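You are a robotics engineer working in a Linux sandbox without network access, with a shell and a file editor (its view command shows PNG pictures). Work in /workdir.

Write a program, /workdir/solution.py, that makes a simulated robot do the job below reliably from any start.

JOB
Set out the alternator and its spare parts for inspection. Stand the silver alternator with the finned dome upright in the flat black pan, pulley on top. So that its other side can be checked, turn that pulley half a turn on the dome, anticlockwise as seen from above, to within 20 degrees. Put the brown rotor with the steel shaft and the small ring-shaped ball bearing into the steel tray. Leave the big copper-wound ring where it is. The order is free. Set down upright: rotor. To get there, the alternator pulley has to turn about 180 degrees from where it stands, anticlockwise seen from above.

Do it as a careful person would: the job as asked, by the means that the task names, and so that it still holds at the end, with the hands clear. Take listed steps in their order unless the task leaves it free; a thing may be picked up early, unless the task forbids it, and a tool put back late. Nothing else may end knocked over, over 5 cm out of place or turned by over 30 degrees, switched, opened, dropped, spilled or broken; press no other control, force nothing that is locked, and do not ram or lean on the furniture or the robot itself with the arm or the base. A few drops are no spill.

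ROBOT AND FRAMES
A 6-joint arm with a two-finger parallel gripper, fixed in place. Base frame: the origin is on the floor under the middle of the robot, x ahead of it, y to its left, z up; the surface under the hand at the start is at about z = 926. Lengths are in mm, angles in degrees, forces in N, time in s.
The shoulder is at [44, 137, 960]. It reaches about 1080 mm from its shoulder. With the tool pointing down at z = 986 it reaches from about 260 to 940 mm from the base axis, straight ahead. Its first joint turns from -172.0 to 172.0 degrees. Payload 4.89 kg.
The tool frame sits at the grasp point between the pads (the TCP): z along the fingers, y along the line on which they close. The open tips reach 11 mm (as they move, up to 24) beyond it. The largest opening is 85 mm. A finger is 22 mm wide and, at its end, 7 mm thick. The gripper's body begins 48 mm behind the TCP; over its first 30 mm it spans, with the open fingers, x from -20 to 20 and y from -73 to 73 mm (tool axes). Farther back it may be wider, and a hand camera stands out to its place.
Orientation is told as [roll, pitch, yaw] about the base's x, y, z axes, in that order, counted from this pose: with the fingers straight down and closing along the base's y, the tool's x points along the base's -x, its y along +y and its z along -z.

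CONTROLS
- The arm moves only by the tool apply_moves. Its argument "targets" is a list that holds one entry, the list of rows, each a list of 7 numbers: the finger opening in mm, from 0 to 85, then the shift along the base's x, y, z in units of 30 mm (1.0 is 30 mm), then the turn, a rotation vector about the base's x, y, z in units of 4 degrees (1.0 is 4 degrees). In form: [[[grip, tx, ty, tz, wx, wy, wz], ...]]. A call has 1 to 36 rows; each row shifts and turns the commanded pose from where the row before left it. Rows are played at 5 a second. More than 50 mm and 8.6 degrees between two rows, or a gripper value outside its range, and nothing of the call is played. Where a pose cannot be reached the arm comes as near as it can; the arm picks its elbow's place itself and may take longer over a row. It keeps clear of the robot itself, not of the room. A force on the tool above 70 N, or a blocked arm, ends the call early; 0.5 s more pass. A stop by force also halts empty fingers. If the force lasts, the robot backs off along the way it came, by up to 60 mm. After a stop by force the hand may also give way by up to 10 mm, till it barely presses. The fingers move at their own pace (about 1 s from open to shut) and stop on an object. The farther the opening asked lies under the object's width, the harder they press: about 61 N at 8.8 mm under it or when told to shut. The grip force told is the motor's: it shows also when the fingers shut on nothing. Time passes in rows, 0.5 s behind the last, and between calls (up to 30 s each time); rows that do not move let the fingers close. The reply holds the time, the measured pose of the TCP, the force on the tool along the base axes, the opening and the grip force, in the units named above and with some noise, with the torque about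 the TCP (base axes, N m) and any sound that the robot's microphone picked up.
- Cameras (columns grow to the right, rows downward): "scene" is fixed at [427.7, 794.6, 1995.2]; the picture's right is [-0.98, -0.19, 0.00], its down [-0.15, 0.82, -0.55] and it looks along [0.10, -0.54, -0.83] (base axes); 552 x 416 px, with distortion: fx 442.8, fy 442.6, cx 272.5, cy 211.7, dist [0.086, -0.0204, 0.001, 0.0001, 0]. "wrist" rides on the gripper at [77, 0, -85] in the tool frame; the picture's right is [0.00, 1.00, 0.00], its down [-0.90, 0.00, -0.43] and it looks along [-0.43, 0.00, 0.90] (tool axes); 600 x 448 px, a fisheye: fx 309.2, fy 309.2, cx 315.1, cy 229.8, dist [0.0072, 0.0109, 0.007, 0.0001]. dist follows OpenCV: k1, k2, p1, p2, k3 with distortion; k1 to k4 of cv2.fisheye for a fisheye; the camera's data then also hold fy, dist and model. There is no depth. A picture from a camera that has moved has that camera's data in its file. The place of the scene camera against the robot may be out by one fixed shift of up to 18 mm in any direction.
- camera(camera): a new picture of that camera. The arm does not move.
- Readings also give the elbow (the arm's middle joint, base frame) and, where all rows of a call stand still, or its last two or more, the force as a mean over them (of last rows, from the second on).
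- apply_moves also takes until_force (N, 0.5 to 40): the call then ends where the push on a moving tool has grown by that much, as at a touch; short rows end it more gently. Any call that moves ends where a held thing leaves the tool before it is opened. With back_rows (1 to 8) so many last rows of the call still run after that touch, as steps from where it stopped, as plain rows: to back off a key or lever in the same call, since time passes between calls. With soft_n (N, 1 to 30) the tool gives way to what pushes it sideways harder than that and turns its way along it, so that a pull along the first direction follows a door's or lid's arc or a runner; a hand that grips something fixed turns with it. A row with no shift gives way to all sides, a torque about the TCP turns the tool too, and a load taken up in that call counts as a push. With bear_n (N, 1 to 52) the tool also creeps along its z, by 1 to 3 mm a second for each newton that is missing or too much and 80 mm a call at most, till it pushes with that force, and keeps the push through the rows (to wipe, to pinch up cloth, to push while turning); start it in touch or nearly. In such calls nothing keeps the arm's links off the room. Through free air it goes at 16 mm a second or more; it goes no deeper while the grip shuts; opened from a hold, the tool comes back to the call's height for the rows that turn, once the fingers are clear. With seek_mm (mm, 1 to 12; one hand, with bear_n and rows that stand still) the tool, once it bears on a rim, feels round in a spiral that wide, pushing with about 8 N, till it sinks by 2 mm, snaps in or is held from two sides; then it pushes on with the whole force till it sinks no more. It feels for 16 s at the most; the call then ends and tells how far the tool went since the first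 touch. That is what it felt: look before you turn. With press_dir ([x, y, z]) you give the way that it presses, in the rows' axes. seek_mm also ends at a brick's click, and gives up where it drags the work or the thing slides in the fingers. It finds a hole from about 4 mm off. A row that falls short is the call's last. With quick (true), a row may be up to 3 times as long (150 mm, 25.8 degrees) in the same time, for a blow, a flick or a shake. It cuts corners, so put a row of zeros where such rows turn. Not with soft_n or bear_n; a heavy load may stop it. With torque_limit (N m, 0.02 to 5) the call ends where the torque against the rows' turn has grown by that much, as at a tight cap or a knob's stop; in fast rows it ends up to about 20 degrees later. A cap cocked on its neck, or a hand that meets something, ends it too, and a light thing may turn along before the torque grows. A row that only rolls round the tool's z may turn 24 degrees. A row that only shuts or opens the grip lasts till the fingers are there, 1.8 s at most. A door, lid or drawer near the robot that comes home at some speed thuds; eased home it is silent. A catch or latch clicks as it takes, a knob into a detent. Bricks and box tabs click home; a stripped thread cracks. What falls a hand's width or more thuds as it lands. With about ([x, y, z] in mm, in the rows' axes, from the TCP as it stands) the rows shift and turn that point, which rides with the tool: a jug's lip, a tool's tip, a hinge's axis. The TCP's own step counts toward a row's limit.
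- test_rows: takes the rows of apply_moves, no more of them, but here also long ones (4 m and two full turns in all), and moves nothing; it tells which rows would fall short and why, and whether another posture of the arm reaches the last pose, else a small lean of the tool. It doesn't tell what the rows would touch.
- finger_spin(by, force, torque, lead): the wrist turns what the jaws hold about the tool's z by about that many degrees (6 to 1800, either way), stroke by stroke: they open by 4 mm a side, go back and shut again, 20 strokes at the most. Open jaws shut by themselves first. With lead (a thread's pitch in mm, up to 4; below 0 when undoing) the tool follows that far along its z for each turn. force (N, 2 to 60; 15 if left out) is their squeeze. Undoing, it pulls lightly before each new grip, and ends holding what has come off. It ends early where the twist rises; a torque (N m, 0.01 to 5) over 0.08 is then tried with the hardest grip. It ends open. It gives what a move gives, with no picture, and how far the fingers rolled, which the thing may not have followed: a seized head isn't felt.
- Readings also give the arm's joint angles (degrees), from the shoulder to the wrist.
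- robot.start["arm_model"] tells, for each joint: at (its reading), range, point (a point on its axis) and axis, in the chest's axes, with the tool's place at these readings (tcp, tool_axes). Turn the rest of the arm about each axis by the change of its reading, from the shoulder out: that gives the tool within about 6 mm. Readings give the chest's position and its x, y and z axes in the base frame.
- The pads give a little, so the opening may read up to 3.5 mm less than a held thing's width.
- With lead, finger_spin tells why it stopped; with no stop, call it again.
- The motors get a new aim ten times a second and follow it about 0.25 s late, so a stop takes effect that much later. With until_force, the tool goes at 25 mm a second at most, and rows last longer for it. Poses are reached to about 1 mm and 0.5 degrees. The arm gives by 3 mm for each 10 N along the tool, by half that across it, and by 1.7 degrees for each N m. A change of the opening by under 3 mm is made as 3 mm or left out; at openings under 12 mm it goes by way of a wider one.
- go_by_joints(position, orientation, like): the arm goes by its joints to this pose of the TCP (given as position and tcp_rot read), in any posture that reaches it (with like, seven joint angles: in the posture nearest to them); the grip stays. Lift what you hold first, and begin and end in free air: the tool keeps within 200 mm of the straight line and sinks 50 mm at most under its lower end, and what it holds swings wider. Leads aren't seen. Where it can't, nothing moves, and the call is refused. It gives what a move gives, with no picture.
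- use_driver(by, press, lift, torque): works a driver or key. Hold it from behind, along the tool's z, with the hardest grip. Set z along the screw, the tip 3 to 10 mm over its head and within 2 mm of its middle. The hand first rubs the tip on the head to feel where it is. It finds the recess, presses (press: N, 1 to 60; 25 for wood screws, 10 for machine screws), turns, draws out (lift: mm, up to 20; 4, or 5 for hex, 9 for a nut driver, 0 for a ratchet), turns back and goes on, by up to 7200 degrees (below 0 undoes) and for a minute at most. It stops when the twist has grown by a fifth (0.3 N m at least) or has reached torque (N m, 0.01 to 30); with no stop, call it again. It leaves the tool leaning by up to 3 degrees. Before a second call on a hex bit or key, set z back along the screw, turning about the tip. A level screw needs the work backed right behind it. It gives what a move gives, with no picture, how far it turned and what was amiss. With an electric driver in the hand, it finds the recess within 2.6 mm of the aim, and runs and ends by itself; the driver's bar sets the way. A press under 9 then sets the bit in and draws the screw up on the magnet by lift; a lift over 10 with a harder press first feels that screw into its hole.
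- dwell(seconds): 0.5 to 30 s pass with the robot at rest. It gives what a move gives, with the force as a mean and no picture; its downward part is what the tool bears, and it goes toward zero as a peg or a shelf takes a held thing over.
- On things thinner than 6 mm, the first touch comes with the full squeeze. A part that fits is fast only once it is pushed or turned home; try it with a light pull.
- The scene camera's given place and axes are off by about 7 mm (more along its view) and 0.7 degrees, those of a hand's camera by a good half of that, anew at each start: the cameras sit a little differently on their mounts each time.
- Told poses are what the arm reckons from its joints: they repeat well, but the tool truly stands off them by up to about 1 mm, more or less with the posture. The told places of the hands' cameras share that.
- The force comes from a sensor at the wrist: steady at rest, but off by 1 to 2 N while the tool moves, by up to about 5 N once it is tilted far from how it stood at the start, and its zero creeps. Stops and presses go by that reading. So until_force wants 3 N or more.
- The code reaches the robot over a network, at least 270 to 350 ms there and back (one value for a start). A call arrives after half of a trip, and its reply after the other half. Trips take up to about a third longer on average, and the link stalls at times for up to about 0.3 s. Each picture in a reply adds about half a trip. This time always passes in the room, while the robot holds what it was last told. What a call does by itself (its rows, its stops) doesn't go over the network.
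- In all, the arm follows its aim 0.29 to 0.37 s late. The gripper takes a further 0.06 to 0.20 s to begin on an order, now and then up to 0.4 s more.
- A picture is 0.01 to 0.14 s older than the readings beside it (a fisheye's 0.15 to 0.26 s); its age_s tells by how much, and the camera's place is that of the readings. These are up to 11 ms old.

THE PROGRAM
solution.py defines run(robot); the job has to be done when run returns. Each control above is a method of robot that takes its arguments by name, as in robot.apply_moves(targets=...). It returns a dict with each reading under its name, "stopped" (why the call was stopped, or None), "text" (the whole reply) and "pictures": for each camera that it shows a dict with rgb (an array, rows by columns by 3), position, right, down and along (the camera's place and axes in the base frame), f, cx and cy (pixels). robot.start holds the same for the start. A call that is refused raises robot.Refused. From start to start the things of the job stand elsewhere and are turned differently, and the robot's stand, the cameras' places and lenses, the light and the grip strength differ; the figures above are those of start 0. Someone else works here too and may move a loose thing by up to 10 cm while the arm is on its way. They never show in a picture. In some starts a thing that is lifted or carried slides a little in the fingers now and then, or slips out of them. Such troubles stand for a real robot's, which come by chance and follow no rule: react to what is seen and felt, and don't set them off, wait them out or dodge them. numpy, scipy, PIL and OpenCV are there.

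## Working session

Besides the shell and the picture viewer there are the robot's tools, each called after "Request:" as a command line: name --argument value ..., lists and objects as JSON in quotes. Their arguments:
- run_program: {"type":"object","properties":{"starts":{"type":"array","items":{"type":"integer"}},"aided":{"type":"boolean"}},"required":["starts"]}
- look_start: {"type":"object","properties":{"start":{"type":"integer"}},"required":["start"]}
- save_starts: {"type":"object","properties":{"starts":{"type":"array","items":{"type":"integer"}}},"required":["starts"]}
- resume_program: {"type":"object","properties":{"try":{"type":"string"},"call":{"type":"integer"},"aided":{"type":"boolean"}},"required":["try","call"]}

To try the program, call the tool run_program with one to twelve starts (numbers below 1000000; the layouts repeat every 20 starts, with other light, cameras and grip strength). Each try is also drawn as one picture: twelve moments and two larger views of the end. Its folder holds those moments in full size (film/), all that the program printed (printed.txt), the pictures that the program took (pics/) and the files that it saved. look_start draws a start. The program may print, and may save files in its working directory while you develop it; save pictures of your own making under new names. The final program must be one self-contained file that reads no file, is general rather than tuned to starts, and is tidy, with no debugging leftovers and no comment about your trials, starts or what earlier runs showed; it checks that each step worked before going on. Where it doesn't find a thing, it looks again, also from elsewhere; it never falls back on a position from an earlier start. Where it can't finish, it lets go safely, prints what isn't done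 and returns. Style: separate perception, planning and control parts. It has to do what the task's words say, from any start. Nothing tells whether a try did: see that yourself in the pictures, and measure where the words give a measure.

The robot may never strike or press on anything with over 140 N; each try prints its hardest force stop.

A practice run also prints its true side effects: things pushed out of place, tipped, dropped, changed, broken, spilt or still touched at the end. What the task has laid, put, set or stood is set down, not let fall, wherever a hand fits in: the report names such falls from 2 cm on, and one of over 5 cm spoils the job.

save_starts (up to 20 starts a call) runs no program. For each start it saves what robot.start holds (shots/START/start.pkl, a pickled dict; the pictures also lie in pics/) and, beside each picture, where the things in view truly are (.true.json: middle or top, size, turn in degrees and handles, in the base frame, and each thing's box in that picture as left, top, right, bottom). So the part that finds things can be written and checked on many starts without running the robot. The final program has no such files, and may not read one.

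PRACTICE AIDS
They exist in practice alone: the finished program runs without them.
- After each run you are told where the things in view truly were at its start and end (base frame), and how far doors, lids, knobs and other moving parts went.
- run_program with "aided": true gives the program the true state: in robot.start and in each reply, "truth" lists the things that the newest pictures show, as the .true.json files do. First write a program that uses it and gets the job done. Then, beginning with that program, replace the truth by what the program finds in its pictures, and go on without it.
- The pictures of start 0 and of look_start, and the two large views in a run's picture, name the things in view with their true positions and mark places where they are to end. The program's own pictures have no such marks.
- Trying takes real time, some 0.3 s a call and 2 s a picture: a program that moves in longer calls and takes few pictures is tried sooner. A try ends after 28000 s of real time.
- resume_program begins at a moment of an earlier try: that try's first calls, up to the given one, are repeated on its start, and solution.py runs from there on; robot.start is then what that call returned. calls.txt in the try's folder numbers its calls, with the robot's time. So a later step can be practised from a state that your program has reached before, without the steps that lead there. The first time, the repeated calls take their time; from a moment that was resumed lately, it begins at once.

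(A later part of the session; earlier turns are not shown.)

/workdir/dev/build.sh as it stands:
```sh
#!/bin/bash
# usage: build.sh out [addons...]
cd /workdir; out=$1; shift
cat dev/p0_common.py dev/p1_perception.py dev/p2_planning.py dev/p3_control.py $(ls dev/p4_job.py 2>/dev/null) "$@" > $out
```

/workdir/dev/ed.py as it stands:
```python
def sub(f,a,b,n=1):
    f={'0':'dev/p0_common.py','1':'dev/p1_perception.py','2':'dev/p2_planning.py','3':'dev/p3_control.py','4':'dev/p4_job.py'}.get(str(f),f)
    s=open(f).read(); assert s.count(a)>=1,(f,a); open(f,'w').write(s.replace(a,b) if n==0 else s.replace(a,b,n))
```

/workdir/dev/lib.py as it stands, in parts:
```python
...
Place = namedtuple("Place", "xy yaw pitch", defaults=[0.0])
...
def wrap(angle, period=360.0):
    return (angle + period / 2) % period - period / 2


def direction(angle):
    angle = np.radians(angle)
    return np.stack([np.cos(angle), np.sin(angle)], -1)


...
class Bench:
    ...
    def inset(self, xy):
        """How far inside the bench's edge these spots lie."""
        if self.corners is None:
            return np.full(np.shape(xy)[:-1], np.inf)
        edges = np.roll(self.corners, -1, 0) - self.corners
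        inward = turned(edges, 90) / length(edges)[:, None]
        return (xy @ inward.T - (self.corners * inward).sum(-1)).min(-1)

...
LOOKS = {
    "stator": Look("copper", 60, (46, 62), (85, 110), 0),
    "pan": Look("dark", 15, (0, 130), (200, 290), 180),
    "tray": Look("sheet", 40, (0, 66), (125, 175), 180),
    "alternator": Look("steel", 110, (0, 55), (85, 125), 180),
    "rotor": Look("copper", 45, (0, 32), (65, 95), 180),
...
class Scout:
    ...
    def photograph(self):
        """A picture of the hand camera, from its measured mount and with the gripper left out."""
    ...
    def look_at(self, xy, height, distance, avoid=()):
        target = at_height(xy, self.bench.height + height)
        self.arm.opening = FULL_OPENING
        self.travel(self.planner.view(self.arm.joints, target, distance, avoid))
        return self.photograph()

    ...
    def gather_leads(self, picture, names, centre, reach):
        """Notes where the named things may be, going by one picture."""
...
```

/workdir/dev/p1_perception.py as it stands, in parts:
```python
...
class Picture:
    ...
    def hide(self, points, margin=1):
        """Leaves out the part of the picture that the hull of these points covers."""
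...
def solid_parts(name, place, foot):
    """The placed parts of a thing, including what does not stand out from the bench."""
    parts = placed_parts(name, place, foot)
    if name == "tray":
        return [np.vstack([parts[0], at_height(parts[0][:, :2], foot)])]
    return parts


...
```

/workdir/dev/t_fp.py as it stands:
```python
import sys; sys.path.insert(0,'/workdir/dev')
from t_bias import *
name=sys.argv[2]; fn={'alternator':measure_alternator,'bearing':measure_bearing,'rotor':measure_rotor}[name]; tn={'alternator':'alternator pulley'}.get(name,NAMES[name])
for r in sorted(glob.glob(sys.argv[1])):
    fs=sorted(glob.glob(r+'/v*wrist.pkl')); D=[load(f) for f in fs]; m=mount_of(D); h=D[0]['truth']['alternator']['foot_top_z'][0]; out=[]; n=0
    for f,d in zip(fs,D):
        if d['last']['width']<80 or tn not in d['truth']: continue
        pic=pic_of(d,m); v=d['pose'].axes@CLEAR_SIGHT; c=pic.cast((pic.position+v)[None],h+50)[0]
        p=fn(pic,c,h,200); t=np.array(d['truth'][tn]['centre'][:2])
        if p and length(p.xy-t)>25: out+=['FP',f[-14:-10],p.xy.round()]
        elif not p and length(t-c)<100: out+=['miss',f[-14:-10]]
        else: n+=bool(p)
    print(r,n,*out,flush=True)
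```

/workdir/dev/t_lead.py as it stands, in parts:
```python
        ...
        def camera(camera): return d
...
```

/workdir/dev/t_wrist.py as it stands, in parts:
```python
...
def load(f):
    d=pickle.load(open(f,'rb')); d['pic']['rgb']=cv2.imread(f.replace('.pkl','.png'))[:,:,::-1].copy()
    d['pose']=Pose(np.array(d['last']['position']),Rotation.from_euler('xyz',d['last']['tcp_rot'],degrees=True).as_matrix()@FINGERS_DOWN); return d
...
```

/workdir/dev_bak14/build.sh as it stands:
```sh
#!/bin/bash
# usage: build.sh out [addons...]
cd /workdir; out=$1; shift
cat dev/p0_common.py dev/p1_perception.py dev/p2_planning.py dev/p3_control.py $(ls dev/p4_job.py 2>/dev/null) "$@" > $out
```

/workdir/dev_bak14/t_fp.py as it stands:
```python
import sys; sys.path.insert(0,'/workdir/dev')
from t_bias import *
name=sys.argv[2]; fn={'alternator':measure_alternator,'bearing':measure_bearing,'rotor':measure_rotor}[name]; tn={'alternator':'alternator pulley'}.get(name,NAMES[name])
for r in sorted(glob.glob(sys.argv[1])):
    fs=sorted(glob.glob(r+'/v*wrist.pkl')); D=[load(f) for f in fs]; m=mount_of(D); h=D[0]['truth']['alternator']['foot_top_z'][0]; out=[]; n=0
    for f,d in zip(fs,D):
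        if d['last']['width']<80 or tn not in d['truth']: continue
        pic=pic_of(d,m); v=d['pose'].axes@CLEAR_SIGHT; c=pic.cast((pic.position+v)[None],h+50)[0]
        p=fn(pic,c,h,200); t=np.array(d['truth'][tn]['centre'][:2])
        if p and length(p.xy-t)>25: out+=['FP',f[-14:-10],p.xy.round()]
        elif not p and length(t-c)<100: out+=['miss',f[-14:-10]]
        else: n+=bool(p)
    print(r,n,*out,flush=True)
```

```bash
cd /workdir && python - <<'E'
import sys; sys.path.insert(0,'dev')
from ed import sub
sub(4,'''        self.gather_leads(self.photograph(), LOOKS, self.arm.pose.position[:2], 450)
''','''        self.look_over_bench()
''')
sub(4,'''    def survey(self):''','''    def look_over_bench(self):
        """Takes wide views with the hand camera until there is a good lead for every thing."""
        spots = self.base + 650 * direction(np.arange(120, -151, -45))
        for spot in spots[self.bench.inset(spots) > 50]:
            if all(leads and leads[0].score > 0.22 for leads in self.leads.values()):
                return
            with suppress(Setback):
                self.gather_leads(self.look_at(spot, 0, 500), LOOKS, spot, 500)

    def survey(self):''')
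E
dev/build.sh dev/lib.py dev/dbg.py; (python dev/t_fp.py 'runs/014_start12*' rotor > /tmp/a.txt 2>&1 &  python dev/t_fp.py 'runs/016_start*' rotor > /tmp/b.txt 2>&1; wait); cat /tmp/a.txt /tmp/b.txt
```

```text
runs/014_start120 8 FP v003 [584. -70.] FP v028 [616. -68.] FP v031 [593. -73.] FP v040 [620. -39.] FP v043 [615. -40.]
runs/014_start123 10 FP v031 [ 664. -539.] FP v040 [ 660. -540.]
runs/014_start127 7 FP v003 [921. -84.] FP v028 [946. -95.] FP v058 [ 902. -111.]
runs/016_start201 12 FP v040 [ 703. -457.]
runs/016_start205 8 FP v003 [ 545. -237.] FP v028 [ 540. -245.] FP v031 [ 508. -250.] FP v040 [ 508. -250.]
runs/016_start208 8 FP v003 [604. -93.] FP v028 [569. -93.] FP v031 [581. -58.] FP v040 [586. -54.] FP v061 [ 581. -101.]
runs/016_start209 23 FP v003 [ 761. -411.] FP v031 [ 803. -395.] FP v034 [ 787. -430.] FP v043 [ 786. -430.]
```

```bash
cd /workdir && python - <<'E'
s=open('dev/t_fp.py').read()
s=s.replace("        p=fn(pic,c,h,200)","""        st=D[-1]['truth']['stator winding']
        for part in solid_parts('stator',Place(np.array(st['centre'][:2])+(3,-3),0.),h): pic.hide(part,5)
        p=fn(pic,c,h,300)""")
s=s.replace("        else: n+=bool(p)","        else: n+=bool(p); out+=['tip',f[-14:-10],round(wrap(p.yaw+180*(p.pitch<0)))] if p and p.pitch else []")
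open('dev/t_fp.py','w').write(s)
E
(python dev/t_fp.py 'runs/014_start1[23][0-4]' rotor > /tmp/a.txt 2>&1 &  (python dev/t_fp.py 'runs/016_start*' rotor; python dev/t_fp.py 'runs/013_start3' rotor) > /tmp/b.txt 2>&1; wait); cat /tmp/a.txt /tmp/b.txt
```

```text
runs/014_start120 9
runs/014_start123 12 tip v040 -142
runs/014_start130 16
runs/014_start132 12
runs/014_start133 10
runs/014_start134 11 FP v143 [ 638. -140.] FP v149 [ 654. -188.]
runs/016_start201 12
runs/016_start205 10
runs/016_start208 11
runs/016_start209 25 tip v031 64 tip v086 -129 tip v089 -128 tip v092 -126 tip v098 -128 tip v101 -129 tip v148 -128 tip v160 -128 tip v163 -129 tip v169 -128 tip v172 -129 tip v178 -128 tip v181 -129 tip v190 -128 tip v202 -128 tip v205 -128 tip v211 -128 tip v214 -129 tip v220 -128 tip v223 -126 tip v232 -128
runs/013_start3 27 tip v079 8 tip v085 8 tip v089 -69 tip v092 13 tip v095 -26 tip v098 13 tip v104 -54 tip v107 19 tip v110 13 tip v113 11 tip v116 5 tip v119 -6 tip v122 8 tip v125 6 tip v128 -6 tip v131 9 tip v134 6
```

```bash
cd /workdir && python - <<'E'
import pickle
d=pickle.load(open('shots/9/start.pkl','rb'))
open('dev/resume.py','w').write(f'''
_run = run
def run(robot):
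    robot.start.setdefault("arm_model", {d["arm_model"]!r})
    robot.start["pictures"] = robot.camera(camera="scene")["pictures"]
    _run(robot)
''')
E
dev/build.sh solution.py dev/dbg.py dev/dbgrun.py dev/resume.py; sed -n 76,84p runs/016_start209/calls.txt; grep -n "slipped\|^7[0-9] " runs/013_start3/log.txt | cut -c1-150
```

```text
76 201.5 s apply_moves
77 204.3 s apply_moves
78 206.7 s apply_moves
79 209.2 s apply_moves
80 211.6 s apply_moves
81 214.7 s apply_moves
82 216.3 s apply_moves
83 216.6 s camera
84 220.0 s apply_moves
103:70 apply 7  t 148.9 [587.9, -717.3, 1028.1] [0.0, 11.9, 86.1] F [0.6, 0.3, -17.5] T [-0.01, 0.07, -0.04] w 50.0 53.9  
105:71 apply 3  t 150.4 [588.2, -717.3, 1028.4] [0.0, 11.9, 86.1] F [0.51, 0.14, -17.57] T [0.04, 0.08, -0.05] w 50.0 54.0  
106:72 apply 7  t 153.8 [588.4, -717.9, 1070.7] [0.0, 11.9, 86.1] F [0.4, 0.3, -17.4] T [-0.01, 0.05, -0.03] w 50.0 54.5  
108:73 apply 20  t 159.7 [431.8, -391.5, 1073.1] [0.1, 11.9, 44.8] F [1.1, -0.7, -17.4] T [0.14, 0.16, -0.07] w 50.0 54.5  
110:74 apply 3  t 161.9 [431.7, -391.2, 1073.5] [0.1, 11.9, 44.8] F [1.14, 0.28, -2.6] T [-0.03, 0.18, -0.05] w 85.2 0.1  
115:PRINT Setback in putting the rotor into the tray: the rotor slipped out of the fingers.
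116:75 apply 3  t 163.7 [431.7, -391.2, 1073.5] [0.1, 11.9, 44.8] F [1.43, 0.27, -0.11] T [-0.01, 0.17, -0.05] w 80.4 0.0  
117:76 apply 7  t 166.0 [442.7, -381.7, 1141.7] [0.1, 11.9, 44.8] F [0.7, 0.0, -0.7] T [0.03, 0.12, -0.06] w 80.4 0.1  
118:77 apply 7  t 168.4 [451.8, -242.7, 1201.7] [0.1, 10.2, 59.9] F [0.6, -0.1, -0.8] T [0.03, 0.1, -0.04] w 85.2 0.0  
119:78 apply 3  t 170.0 [451.8, -242.9, 1201.7] [0.1, 10.1, 59.9] F [0.6, -0.15, -0.93] T [0.03, 0.09, -0.04] w 85.2 0.1  
120:79 camera {'camera': 'wrist'}
```

Request:
resume_program --try "016_start209" --call 82 --aided true

```text
start 209: the program ran to its end; ended at 521 s after 140 calls; force stops 0; side effects: none; picture: runs/018_start209/film.png
truly, at the start (base frame, mm): alternator middle [351.0, -898.0, 995.0], turned -113.0 degrees; drip pan top [313.0, -487.0, 935.0], turned -137.0 degrees; alternator pulley middle [351.0, -898.0, 1074.0], turned to -0.0 degrees (shut 0.0, open 360.0); alternator rotor middle [742.0, -684.0, 975.0], turned 51.0 degrees; tray far top [580.0, -208.0, 935.0], turned -140.0 degrees; ball bearing middle [650.0, -429.0, 938.0], turned -173.0 degrees; steel parts tray middle [580.0, -208.0, 951.0], turned -140.0 degrees
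truly, at the end (base frame, mm): alternator middle [313.0, -485.0, 999.0], turned -111.0 degrees; alternator pulley middle [313.0, -485.0, 1078.0], turned to 180.5 degrees (shut 0.0, open 360.0); alternator rotor middle [594.0, -196.0, 979.0], turned 70.0 degrees; tray far top [580.0, -208.0, 935.0], turned -140.0 degrees; ball bearing middle [529.0, -252.0, 942.0], turned -174.0 degrees; drip pan middle [313.0, -487.0, 946.0], turned -137.0 degrees
truly, parts that move: alternator pulley turns from 0 (shut) to 360 (open) degrees: -0 at the start, -2.4 to 180.5 on the way, 180.5 at the end
All is set out.
```

```bash
cd /workdir && L=runs/018_start209/log.txt; n=$(grep -n "TRUE alternator rotor" $L | sed -n 2p | cut -d: -f1); grep "TRUE alternator rotor\|TRUE stator" $L; sed -n "$((n-8)),$((n+16))p" $L | cut -c1-200
```

```text
      TRUE alternator rotor [710.0, -540.0, 982.0, 53.0, 36, 0]
      TRUE stator winding [783.0, -406.0, 962.0, -137.0, 0, 0]
      TRUE alternator rotor [688.0, -569.0, 975.0, 53.0, 0, 0]
      TRUE alternator rotor [689.0, -569.0, 995.0, 53.0, 0, 0]
      TRUE alternator rotor [689.0, -569.0, 1041.0, 53.0, 0, 0]
      TRUE alternator rotor [594.0, -196.0, 1041.0, 71.0, 0, 0]
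      TRUE alternator rotor [594.0, -196.0, 980.0, 71.0, 0, 0]
57 apply 10  t 343.8 [651.1, -539.5, 1159.0] [-0.1, 10.4, -179.9] F [0.0, 0.4, 0.5] T [-0.07, 0.04, -0.01] w 85.2 0.1  
58 apply 3  t 345.3 [651.2, -539.1, 1159.0] [0.0, 10.4, -179.8] F [0.11, 0.31, 0.42] T [-0.05, 0.07, -0.01] w 85.2 0.2  
59 camera {'camera': 'wrist'}
   >> study ('rotor', True, (array([ 711.8, -537.9]), 52.5, 'ERR', array([1.8, 2.1])), 14, 0.0)
60 apply 6  t 348.6 [736.7, -498.7, 1115.0] [0.0, 9.7, -170.5] F [-0.2, 0.6, 0.2] T [-0.08, -0.01, 0.01] w 0.0 40.4  
61 apply 3  t 350.2 [736.5, -498.9, 1115.3] [0.0, 9.7, -170.5] F [-0.11, 0.52, 0.52] T [-0.06, 0.0, 0.01] w 0.0 40.0  
62 apply 15 {'until_force': 12} t 354.1 [749.3, -497.5, 1046.4] [0.0, 10.2, -170.0] F [-0.1, 0.1, 0.2] T [-0.04, 0.02, 0.0] w 0.0 40.2  
63 apply 13 {'until_force': 12} t 357.7 [712.0, -545.8, 1046.2] [0.0, 10.2, -169.9] F [0.6, 0.7, 1.2] T [-0.09, 0.13, 0.0] w 0.0 40.0  
      TRUE alternator rotor [688.0, -569.0, 975.0, 53.0, 0, 0]
64 apply 3  t 359.2 [712.0, -545.8, 1046.4] [0.0, 10.2, -170.0] F [0.18, 0.76, 0.72] T [-0.14, 0.1, -0.01] w 0.0 40.0  
65 apply 7  t 361.5 [699.8, -547.8, 1115.0] [0.0, 10.2, -170.0] F [-0.1, 0.3, 0.2] T [-0.04, 0.01, -0.02] w 0.0 40.5  
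66 apply 5  t 363.5 [651.6, -548.1, 1158.9] [0.0, 9.8, -169.9] F [0.0, -0.3, 0.5] T [0.05, 0.02, 0.0] w 84.8 0.1  
67 apply 3  t 365.1 [651.8, -548.0, 1158.7] [0.0, 9.7, -170.0] F [0.29, 0.17, 0.34] T [-0.01, 0.05, -0.02] w 84.8 0.0  
68 camera {'camera': 'wrist'}
   >> study ('rotor', True, (array([ 688.6, -568.3]), 52.5, 'ERR', array([0.6, 0.7])), 14, 0.0)
   >> transfer ('rotor', (Grasp(xy=array([ 688.6, -568.3]), heading=np.float64(-37.5), lean=np.int64(2)), np.float64(4.95390505770124)), None)
   >> transfer ('rotor', (Grasp(xy=array([ 688.6, -568.3]), heading=np.float64(-37.5), lean=np.int64(2)), np.float64(4.95390505770124)), None)
69 apply 10  t 369.3 [686.9, -566.7, 1080.7] [0.0, 2.4, 142.6] F [-0.1, -0.1, -0.2] T [0.01, -0.03, 0.01] w 84.8 0.2  
70 apply 3  t 370.9 [686.8, -566.7, 1081.0] [0.2, 2.5, 142.6] F [-0.26, 0.23, 0.05] T [-0.05, -0.08, 0.01] w 84.8 0.0  
71 camera {'camera': 'wrist'}
72 apply 15 {'until_force': 10} t 376.0 [688.4, -568.3, 1010.4] [0.1, 1.7, 142.6] F [0.0, -0.2, 0.5] T [0.04, 0.01, 0.02] w 80.1 0.0  
73 apply 3  t 378.4 [688.1, -568.7, 1010.8] [0.2, 1.7, 142.6] F [-0.22, -0.59, 0.63] T [0.04, -0.14, 0.03] w 50.0 49.9  
   >> take_hold ('rotor', Grasp(xy=array([ 688.1, -568.3]), heading=np.float64(-37.5), lean=np.int64(2)))
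74 apply 7  t 381.6 [688.5, -568.5, 1030.5] [-0.2, 1.7, 142.6] F [0.1, 0.0, -17.3] T [0.01, 0.03, 0.01] w 50.0 49.8  
      TRUE alternator rotor [689.0, -569.0, 995.0, 53.0, 0, 0]
```

Request:
resume_program --try "013_start3" --call 78 --aided true

```text
start 3: the program ran to its end; ended at 489 s after 143 calls; force stops 0; side effects: none; picture: runs/019_start3/film.png
truly, at the start (base frame, mm): alternator middle [399.0, -810.0, 992.0], turned 127.0 degrees; drip pan top [39.0, -664.0, 932.0], turned 35.0 degrees; alternator pulley middle [399.0, -810.0, 1072.0], turned to -0.0 degrees (shut 0.0, open 360.0); alternator rotor middle [589.0, -719.0, 973.0], turned -5.0 degrees; tray far top [423.0, -297.0, 932.0], turned -84.0 degrees; ball bearing middle [799.0, -496.0, 935.0], turned -108.0 degrees; steel parts tray middle [423.0, -297.0, 948.0], turned -84.0 degrees; drip pan middle [39.0, -664.0, 943.0], turned 35.0 degrees
truly, at the end (base frame, mm): alternator middle [39.0, -659.0, 996.0], turned 99.0 degrees; alternator pulley middle [39.0, -659.0, 1076.0], turned to 181.9 degrees (shut 0.0, open 360.0); alternator rotor middle [425.0, -316.0, 977.0], turned -53.0 degrees; ball bearing middle [416.0, -234.0, 939.0], turned -121.0 degrees; drip pan middle [39.0, -663.0, 943.0], turned 35.0 degrees
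truly, parts that move: alternator pulley turns from 0 (shut) to 360 (open) degrees: -0 at the start, -1 to 181.9 on the way, 181.9 at the end
All is set out.
```

```bash
cd /workdir && L=runs/019_start3/log.txt; grep "TRUE alternator rotor\|TRUE tray\|TRUE ball\|study ('rotor\|take_hold" $L | cut -c1-170; dev/build.sh solution.py; awk 'length>100' solution.py; cp solution.py dev/good_v2.py
```

```text
      TRUE alternator rotor [430.0, -324.0, 983.0, 5.0, 90, 0]
      TRUE tray far [425.0, -302.0, 932.0, -84.0, 0, 0]
      TRUE ball bearing [416.0, -234.0, 939.0, -121.0, 0, 0]
   >> study ('rotor', True, (array([ 428.4, -319.1]), 5.6, 'ERR', array([-1.6,  4.9])), 18, 0.0)
   >> study ('rotor', True, (array([ 430.3, -325.7]), -3.8, 'ERR', array([ 0.3, -1.7])), 12, 0.0)
   >> study ('rotor', True, (array([ 429.1, -318.1]), 11.2, 'ERR', array([-0.9,  5.9])), 16, 0.0)
      TRUE alternator rotor [471.0, -321.0, 977.0, 4.0, 90, 0]
   >> study ('rotor', True, (array([ 469.7, -320.3]), 3.8, 'ERR', array([-1.3,  0.7])), 15, 0.0)
   >> take_hold ('rotor', Grasp(xy=array([ 469.8, -320.4]), heading=np.float64(-86.25), lean=np.int64(0)))
      TRUE alternator rotor [470.0, -321.0, 996.0, 4.0, 90, 0]
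      TRUE alternator rotor [470.0, -321.0, 1038.0, 4.0, 90, 0]
      TRUE alternator rotor [425.0, -316.0, 1037.0, -53.0, 90, 0]
      TRUE alternator rotor [425.0, -316.0, 977.0, -53.0, 90, 0]
   >> study ('rotor', True, (array([ 423.2, -315.9]), -54.4, 'ERR', array([-1.8,  0.1])), 12, 0.0)
   >> take_hold ('alternator', Grasp(xy=array([ 397.7, -808.6]), heading=np.int64(-88), lean=np.int64(12)))
   >> take_hold ('alternator', Grasp(xy=array([  38.8, -658.2]), heading=np.float64(65.0), lean=0))
   >> study ('rotor', True, (array([ 422.6, -316.3]), -54.4, 'ERR', array([-2.4, -0.3])), 14, 182.1)
```

Request:
run_program --starts '[310,311,312,313,314,315,316,317,318,319,300,302]'

```text
start 310: the program ran to its end; ended at 789 s after 334 calls; force stops 0; side effects: bearing small was dropped, not set down; ball bearing was let fall 6 cm into its place; picture: runs/020_start310/film.png
truly, at the start (base frame, mm): alternator middle [931.0, -578.0, 987.0], turned 31.0 degrees; drip pan top [572.0, -473.0, 927.0], turned -178.0 degrees; alternator pulley middle [931.0, -578.0, 1067.0], turned to -0.0 degrees (shut 0.0, open 360.0); alternator rotor middle [621.0, -207.0, 968.0], turned -98.0 degrees; tray far top [540.0, 86.0, 927.0], turned -92.0 degrees; ball bearing middle [865.0, 102.0, 930.0], turned -95.0 degrees
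truly, at the end (base frame, mm): alternator middle [574.0, -468.0, 991.0], turned 32.0 degrees; alternator pulley middle [574.0, -468.0, 1071.0], turned to 181.2 degrees (shut 0.0, open 360.0); alternator rotor middle [540.0, 87.0, 972.0], turned -101.0 degrees; tray far top [540.0, 86.0, 927.0], turned -92.0 degrees; ball bearing middle [669.0, 179.0, 930.0], turned -143.0 degrees; drip pan middle [572.0, -473.0, 938.0], turned -178.0 degrees
truly, parts that move: alternator pulley turns from 0 (shut) to 360 (open) degrees: -0 at the start, -0 to 181.2 on the way, 181.2 at the end
Setback in putting the bearing into the tray: the bearing slipped out of the fingers.
Setback in putting the bearing into the tray: the fingers closed to 0 mm, which is not the bearing.
Setback in putting the bearing into the tray: the bearing slipped out of the fingers.
Setback in putting the bearing into the tray: the bearing slipped out of the fingers.
Setback in putting the bearing into the tray: the bearing met something above the tray's floor.
Setback in putting the bearing into the tray: the bearing slipped out of the fingers.
Setback in putting the bearing into the tray: the bearing met something above the tray's floor.
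Setback in putting the bearing into the tray: the bearing met something above the tray's floor.
Setback in putting the bearing into the tray: the bearing met something above the tray's floor.
Not done: putting the bearing into the tray.

start 311: the program ran to its end; ended at 329 s after 151 calls; force stops 0; side effects: none; picture: runs/020_start311/film.png
truly, at the start (base frame, mm): alternator middle [448.0, -760.0, 1004.0], turned -123.0 degrees; drip pan top [154.0, -644.0, 944.0], turned 49.0 degrees; alternator pulley middle [448.0, -760.0, 1083.0], turned to -0.0 degrees (shut 0.0, open 360.0); alternator rotor middle [596.0, -626.0, 984.0], turned 161.0 degrees; tray far top [497.0, -292.0, 944.0], turned -20.0 degrees; ball bearing middle [892.0, -215.0, 946.0], turned 178.0 degrees; drip pan middle [154.0, -644.0, 955.0], turned 49.0 degrees
truly, at the end (base frame, mm): alternator middle [155.0, -642.0, 1008.0], turned -143.0 degrees; alternator pulley middle [155.0, -642.0, 1087.0], turned to 175.3 degrees (shut 0.0, open 360.0); alternator rotor middle [480.0, -283.0, 988.0], turned 160.0 degrees; tray far top [497.0, -292.0, 944.0], turned -20.0 degrees; ball bearing middle [549.0, -320.0, 950.0], turned 170.0 degrees; drip pan middle [154.0, -644.0, 955.0], turned 49.0 degrees
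truly, parts that move: alternator pulley turns from 0 (shut) to 360 (open) degrees: -0 at the start, -2.6 to 175.5 on the way, 175.3 at the end
Setback in standing the alternator in the pan: the alternator slipped out of the fingers.
All is set out.

start 312: the program ran to its end; ended at 308 s after 135 calls; force stops 0; side effects: none; picture: runs/020_start312/film.png
truly, at the start (base frame, mm): alternator middle [684.0, -838.0, 990.0], turned 142.0 degrees; drip pan top [381.0, -464.0, 930.0], turned -130.0 degrees; alternator pulley middle [684.0, -838.0, 1069.0], turned to -0.0 degrees (shut 0.0, open 360.0); alternator rotor middle [715.0, -534.0, 971.0], turned -90.0 degrees; tray far top [568.0, -128.0, 930.0], turned 70.0 degrees; ball bearing middle [738.0, -272.0, 933.0], turned 154.0 degrees
truly, at the end (base frame, mm): alternator middle [379.0, -464.0, 994.0], turned 151.0 degrees; alternator pulley middle [379.0, -464.0, 1073.0], turned to 182.7 degrees (shut 0.0, open 360.0); alternator rotor middle [571.0, -121.0, 975.0], turned -101.0 degrees; tray far top [568.0, -128.0, 930.0], turned 70.0 degrees; ball bearing middle [546.0, -192.0, 937.0], turned 109.0 degrees; drip pan middle [381.0, -464.0, 941.0], turned -130.0 degrees
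truly, parts that move: alternator pulley turns from 0 (shut) to 360 (open) degrees: -0 at the start, -0 to 182.7 on the way, 182.7 at the end
All is set out.

start 313: the program ran to its end; ended at 306 s after 136 calls; force stops 0; side effects: none; picture: runs/020_start313/film.png
truly, at the start (base frame, mm): alternator middle [484.0, -765.0, 998.0], turned 36.0 degrees; drip pan top [314.0, -484.0, 938.0], turned -136.0 degrees; alternator pulley middle [484.0, -765.0, 1077.0], turned to -0.0 degrees (shut 0.0, open 360.0); alternator rotor middle [615.0, -530.0, 979.0], turned 127.0 degrees; tray far top [674.0, -124.0, 938.0], turned 40.0 degrees; ball bearing middle [627.0, -318.0, 941.0], turned 134.0 degrees; drip pan middle [314.0, -484.0, 949.0], turned -136.0 degrees
truly, at the end (base frame, mm): alternator middle [312.0, -487.0, 1002.0], turned 30.0 degrees; alternator pulley middle [312.0, -487.0, 1081.0], turned to 181.2 degrees (shut 0.0, open 360.0); alternator rotor middle [685.0, -109.0, 983.0], turned 69.0 degrees; tray far top [674.0, -124.0, 938.0], turned 40.0 degrees; ball bearing middle [620.0, -166.0, 945.0], turned 89.0 degrees; drip pan middle [313.0, -484.0, 949.0], turned -136.0 degrees
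truly, parts that move: alternator pulley turns from 0 (shut) to 360 (open) degrees: -0 at the start, -1.1 to 181.2 on the way, 181.2 at the end
All is set out.

start 314: the program ran to its end; ended at 318 s after 143 calls; force stops 0; side effects: none; picture: runs/020_start314/film.png
truly, at the start (base frame, mm): alternator middle [613.0, -798.0, 986.0], turned -88.0 degrees; drip pan top [425.0, -386.0, 926.0], turned -137.0 degrees; alternator pulley middle [613.0, -798.0, 1065.0], turned to -0.0 degrees (shut 0.0, open 360.0); alternator rotor middle [706.0, -511.0, 967.0], turned 122.0 degrees; tray far top [679.0, -94.0, 926.0], turned 105.0 degrees; ball bearing middle [1063.0, -386.0, 929.0], turned -121.0 degrees; drip pan middle [425.0, -386.0, 937.0], turned -137.0 degrees
truly, at the end (base frame, mm): alternator middle [425.0, -385.0, 990.0], turned -87.0 degrees; alternator pulley middle [425.0, -385.0, 1069.0], turned to 177.5 degrees (shut 0.0, open 360.0); alternator rotor middle [679.0, -87.0, 971.0], turned 125.0 degrees; tray far top [679.0, -94.0, 926.0], turned 105.0 degrees; ball bearing middle [719.0, -145.0, 933.0], turned -118.0 degrees; drip pan middle [425.0, -385.0, 937.0], turned -137.0 degrees
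truly, parts that move: alternator pulley turns from 0 (shut) to 360 (open) degrees: -0 at the start, -5 to 177.5 on the way, 177.5 at the end
All is set out.

start 315: the program ran to its end; ended at 374 s after 158 calls; force stops 0; side effects: none; picture: runs/020_start315/film.png
truly, at the start (base frame, mm): alternator middle [104.0, -958.0, 985.0], turned 38.0 degrees; drip pan top [245.0, -508.0, 925.0], turned -78.0 degrees; alternator pulley middle [104.0, -958.0, 1064.0], turned to -0.0 degrees (shut 0.0, open 360.0); alternator rotor middle [387.0, -832.0, 965.0], turned -176.0 degrees; tray far top [524.0, -385.0, 925.0], turned -95.0 degrees; ball bearing middle [592.0, -814.0, 927.0], turned 111.0 degrees
truly, at the end (base frame, mm): alternator middle [246.0, -505.0, 989.0], turned 37.0 degrees; alternator pulley middle [246.0, -505.0, 1068.0], turned to 179.7 degrees (shut 0.0, open 360.0); alternator rotor middle [525.0, -367.0, 969.0], turned 115.0 degrees; ball bearing middle [536.0, -444.0, 931.0], turned 100.0 degrees; drip pan middle [245.0, -508.0, 936.0], turned -78.0 degrees; steel parts tray middle [524.0, -385.0, 941.0], turned -95.0 degrees
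truly, parts that move: alternator pulley turns from 0 (shut) to 360 (open) degrees: -0 at the start, -0.1 to 179.7 on the way, 179.7 at the end
Setback in putting the bearing into the tray: the bearing slipped out of the fingers.
All is set out.

start 316: the program ran to its end; ended at 330 s after 136 calls; force stops 0; side effects: none; picture: runs/020_start316/film.png
truly, at the start (base frame, mm): alternator middle [558.0, -845.0, 992.0], turned 102.0 degrees; drip pan top [179.0, -627.0, 932.0], turned -36.0 degrees; alternator pulley middle [558.0, -845.0, 1072.0], turned to -0.0 degrees (shut 0.0, open 360.0); alternator rotor middle [686.0, -631.0, 973.0], turned 52.0 degrees; tray far top [597.0, -135.0, 932.0], turned -137.0 degrees; ball bearing middle [933.0, -308.0, 935.0], turned -104.0 degrees
truly, at the end (base frame, mm): alternator middle [176.0, -623.0, 996.0], turned 105.0 degrees; alternator pulley middle [176.0, -623.0, 1076.0], turned to 182.0 degrees (shut 0.0, open 360.0); alternator rotor middle [612.0, -121.0, 977.0], turned 73.0 degrees; tray far top [597.0, -135.0, 932.0], turned -137.0 degrees; ball bearing middle [554.0, -184.0, 939.0], turned -171.0 degrees; drip pan middle [179.0, -627.0, 943.0], turned -36.0 degrees
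truly, parts that move: alternator pulley turns from 0 (shut) to 360 (open) degrees: -0 at the start, -0 to 182 on the way, 182 at the end
All is set out.

start 317: the program ran to its end; ended at 311 s after 136 calls; force stops 0; side effects: none; picture: runs/020_start317/film.png
truly, at the start (base frame, mm): alternator middle [345.0, -871.0, 985.0], turned 36.0 degrees; drip pan top [97.0, -630.0, 925.0], turned -143.0 degrees; alternator pulley middle [345.0, -871.0, 1064.0], turned to -0.0 degrees (shut 0.0, open 360.0); alternator rotor middle [775.0, -717.0, 966.0], turned 43.0 degrees; tray far top [549.0, -279.0, 925.0], turned 126.0 degrees; ball bearing middle [888.0, -328.0, 928.0], turned -146.0 degrees; steel parts tray middle [549.0, -279.0, 941.0], turned 126.0 degrees
truly, at the end (base frame, mm): alternator middle [98.0, -625.0, 989.0], turned 38.0 degrees; alternator pulley middle [98.0, -625.0, 1068.0], turned to 182.2 degrees (shut 0.0, open 360.0); alternator rotor middle [559.0, -291.0, 969.0], turned 105.0 degrees; tray far top [549.0, -279.0, 925.0], turned 126.0 degrees; ball bearing middle [511.0, -224.0, 932.0], turned -159.0 degrees; drip pan middle [97.0, -631.0, 936.0], turned -143.0 degrees
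truly, parts that move: alternator pulley turns from 0 (shut) to 360 (open) degrees: -0 at the start, -0 to 182.2 on the way, 182.2 at the end
All is set out.

start 318: the program ran to its end; ended at 327 s after 136 calls; force stops 0; side effects: none; picture: runs/020_start318/film.png
truly, at the start (base frame, mm): alternator middle [646.0, -810.0, 996.0], turned -19.0 degrees; drip pan top [331.0, -421.0, 936.0], turned 36.0 degrees; alternator pulley middle [646.0, -810.0, 1075.0], turned to -0.0 degrees (shut 0.0, open 360.0); alternator rotor middle [659.0, -533.0, 976.0], turned -145.0 degrees; tray far top [681.0, -34.0, 936.0], turned -1.0 degrees; ball bearing middle [992.0, -369.0, 938.0], turned 124.0 degrees; drip pan middle [331.0, -421.0, 947.0], turned 36.0 degrees
truly, at the end (base frame, mm): alternator middle [330.0, -420.0, 1000.0], turned -16.0 degrees; alternator pulley middle [330.0, -420.0, 1079.0], turned to 181.2 degrees (shut 0.0, open 360.0); alternator rotor middle [672.0, -34.0, 980.0], turned -161.0 degrees; tray far top [681.0, -34.0, 936.0], turned -1.0 degrees; ball bearing middle [748.0, -27.0, 942.0], turned 164.0 degrees; drip pan middle [331.0, -421.0, 947.0], turned 36.0 degrees
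truly, parts that move: alternator pulley turns from 0 (shut) to 360 (open) degrees: -0 at the start, -0.2 to 181.2 on the way, 181.2 at the end
All is set out.

start 319: the program ran to its end; ended at 321 s after 136 calls; force stops 0; side effects: none; picture: runs/020_start319/film.png
truly, at the start (base frame, mm): alternator middle [586.0, -852.0, 993.0], turned -13.0 degrees; drip pan top [300.0, -515.0, 933.0], turned -125.0 degrees; alternator pulley middle [586.0, -852.0, 1072.0], turned to -0.0 degrees (shut 0.0, open 360.0); alternator rotor middle [714.0, -560.0, 973.0], turned -166.0 degrees; tray far top [603.0, -184.0, 933.0], turned 31.0 degrees; ball bearing middle [1034.0, -339.0, 936.0], turned 114.0 degrees; drip pan middle [300.0, -515.0, 944.0], turned -125.0 degrees
truly, at the end (base frame, mm): alternator middle [303.0, -506.0, 997.0], turned -12.0 degrees; alternator pulley middle [303.0, -506.0, 1076.0], turned to 181.4 degrees (shut 0.0, open 360.0); alternator rotor middle [599.0, -185.0, 977.0], turned -169.0 degrees; tray far top [603.0, -184.0, 933.0], turned 31.0 degrees; ball bearing middle [671.0, -161.0, 940.0], turned 129.0 degrees; drip pan middle [300.0, -515.0, 944.0], turned -125.0 degrees
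truly, parts that move: alternator pulley turns from 0 (shut) to 360 (open) degrees: -0 at the start, -0 to 181.4 on the way, 181.4 at the end
All is set out.

start 300: the program ran to its end; ended at 384 s after 150 calls; force stops 0; side effects: none; picture: runs/020_start300/film.png
truly, at the start (base frame, mm): alternator middle [390.0, 358.0, 990.0], turned -170.0 degrees; drip pan top [912.0, 382.0, 930.0], turned 76.0 degrees; alternator pulley middle [390.0, 358.0, 1069.0], turned to -0.0 degrees (shut 0.0, open 360.0); alternator rotor middle [394.0, 86.0, 970.0], turned 142.0 degrees; tray far top [982.0, -117.0, 930.0], turned -13.0 degrees; ball bearing middle [717.0, -178.0, 933.0], turned -8.0 degrees; stator winding middle [602.0, -51.0, 957.0], turned 94.0 degrees
truly, at the end (base frame, mm): alternator middle [882.0, 307.0, 994.0], turned 165.0 degrees; drip pan top [912.0, 382.0, 930.0], turned 76.0 degrees; alternator pulley middle [882.0, 307.0, 1073.0], turned to 181.4 degrees (shut 0.0, open 360.0); alternator rotor middle [1015.0, -118.0, 974.0], turned -53.0 degrees; tray far top [982.0, -117.0, 930.0], turned -13.0 degrees; ball bearing middle [917.0, -103.0, 937.0], turned 26.0 degrees; drip pan middle [912.0, 382.0, 941.0], turned 76.0 degrees
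truly, parts that move: alternator pulley turns from 0 (shut) to 360 (open) degrees: -0 at the start, -3.2 to 181.4 on the way, 181.4 at the end
All is set out.

start 302: the program ran to its end; ended at 367 s after 156 calls; force stops 0; side effects: none; picture: runs/020_start302/film.png
truly, at the start (base frame, mm): alternator middle [417.0, 383.0, 991.0], turned 21.0 degrees; drip pan top [887.0, 227.0, 931.0], turned -177.0 degrees; alternator pulley middle [417.0, 383.0, 1071.0], turned to -0.0 degrees (shut 0.0, open 360.0); alternator rotor middle [497.0, 6.0, 972.0], turned -22.0 degrees; tray far top [914.0, -168.0, 931.0], turned 119.0 degrees; ball bearing middle [602.0, -316.0, 934.0], turned -114.0 degrees; stator winding middle [571.0, -201.0, 958.0], turned 89.0 degrees
truly, at the end (base frame, mm): alternator middle [835.0, 210.0, 995.0], turned 24.0 degrees; drip pan top [887.0, 227.0, 931.0], turned -177.0 degrees; alternator pulley middle [835.0, 210.0, 1075.0], turned to 179.5 degrees (shut 0.0, open 360.0); alternator rotor middle [911.0, -179.0, 976.0], turned -61.0 degrees; tray far top [914.0, -168.0, 931.0], turned 119.0 degrees; ball bearing middle [882.0, -110.0, 938.0], turned -87.0 degrees; drip pan middle [887.0, 227.0, 942.0], turned -177.0 degrees
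truly, parts that move: alternator pulley turns from 0 (shut) to 360 (open) degrees: -0 at the start, -0 to 179.7 on the way, 179.5 at the end
All is set out.
```

```bash
cd /workdir && P=runs/020_start310/pics; ls $P | grep png | tr '\n' ' '; python - <<'E'
import cv2,glob,numpy as np
fs=sorted(glob.glob('/workdir/runs/020_start310/pics/*wrist.png'))[10:52]
ims=[cv2.resize(cv2.imread(f),(300,224),interpolation=cv2.INTER_AREA) for f in fs]
for i,f in zip(ims,fs): cv2.putText(i,f[-13:-10],(5,15),0,0.5,(0,255,255),1)
while len(ims)%6: ims.append(ims[0]*0)
cv2.imwrite('/tmp/m.png',np.vstack([np.hstack(ims[i:i+6]) for i in range(0,len(ims),6)]))
E
```

```text
000_scene.png 000_wrist.png 004_wrist.png 015_wrist.png 026_wrist.png 030_wrist.png 034_wrist.png 038_wrist.png 042_wrist.png 046_wrist.png 050_wrist.png 054_wrist.png 058_wrist.png 073_wrist.png 076_wrist.png 080_wrist.png 089_wrist.png 092_wrist.png 096_wrist.png 099_wrist.png 114_wrist.png 117_wrist.png 121_wrist.png 130_wrist.png 138_wrist.png 142_wrist.png 145_wrist.png 148_wrist.png 158_wrist.png 166_wrist.png 169_wrist.png 172_wrist.png 182_wrist.png 185_wrist.png 188_wrist.png 192_wrist.png 195_wrist.png 198_wrist.png 202_wrist.png 205_wrist.png 208_wrist.png 220_wrist.png 224_wrist.png 227_wrist.png 236_wrist.png 250_wrist.png 254_wrist.png 257_wrist.png 269_wrist.png 272_wrist.png 275_wrist.png 278_wrist.png 282_wrist.png 285_wrist.png 288_wrist.png 291_wrist.png 300_wrist.png 314_wrist.png 317_wrist.png 320_wrist.png 329_wrist.png 343_wrist.png 346_wrist.png 349_wrist.png 358_wrist.png 372_wrist.png 375_wrist.png 378_wrist.png 381_wrist.png 384_wrist.png 
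```

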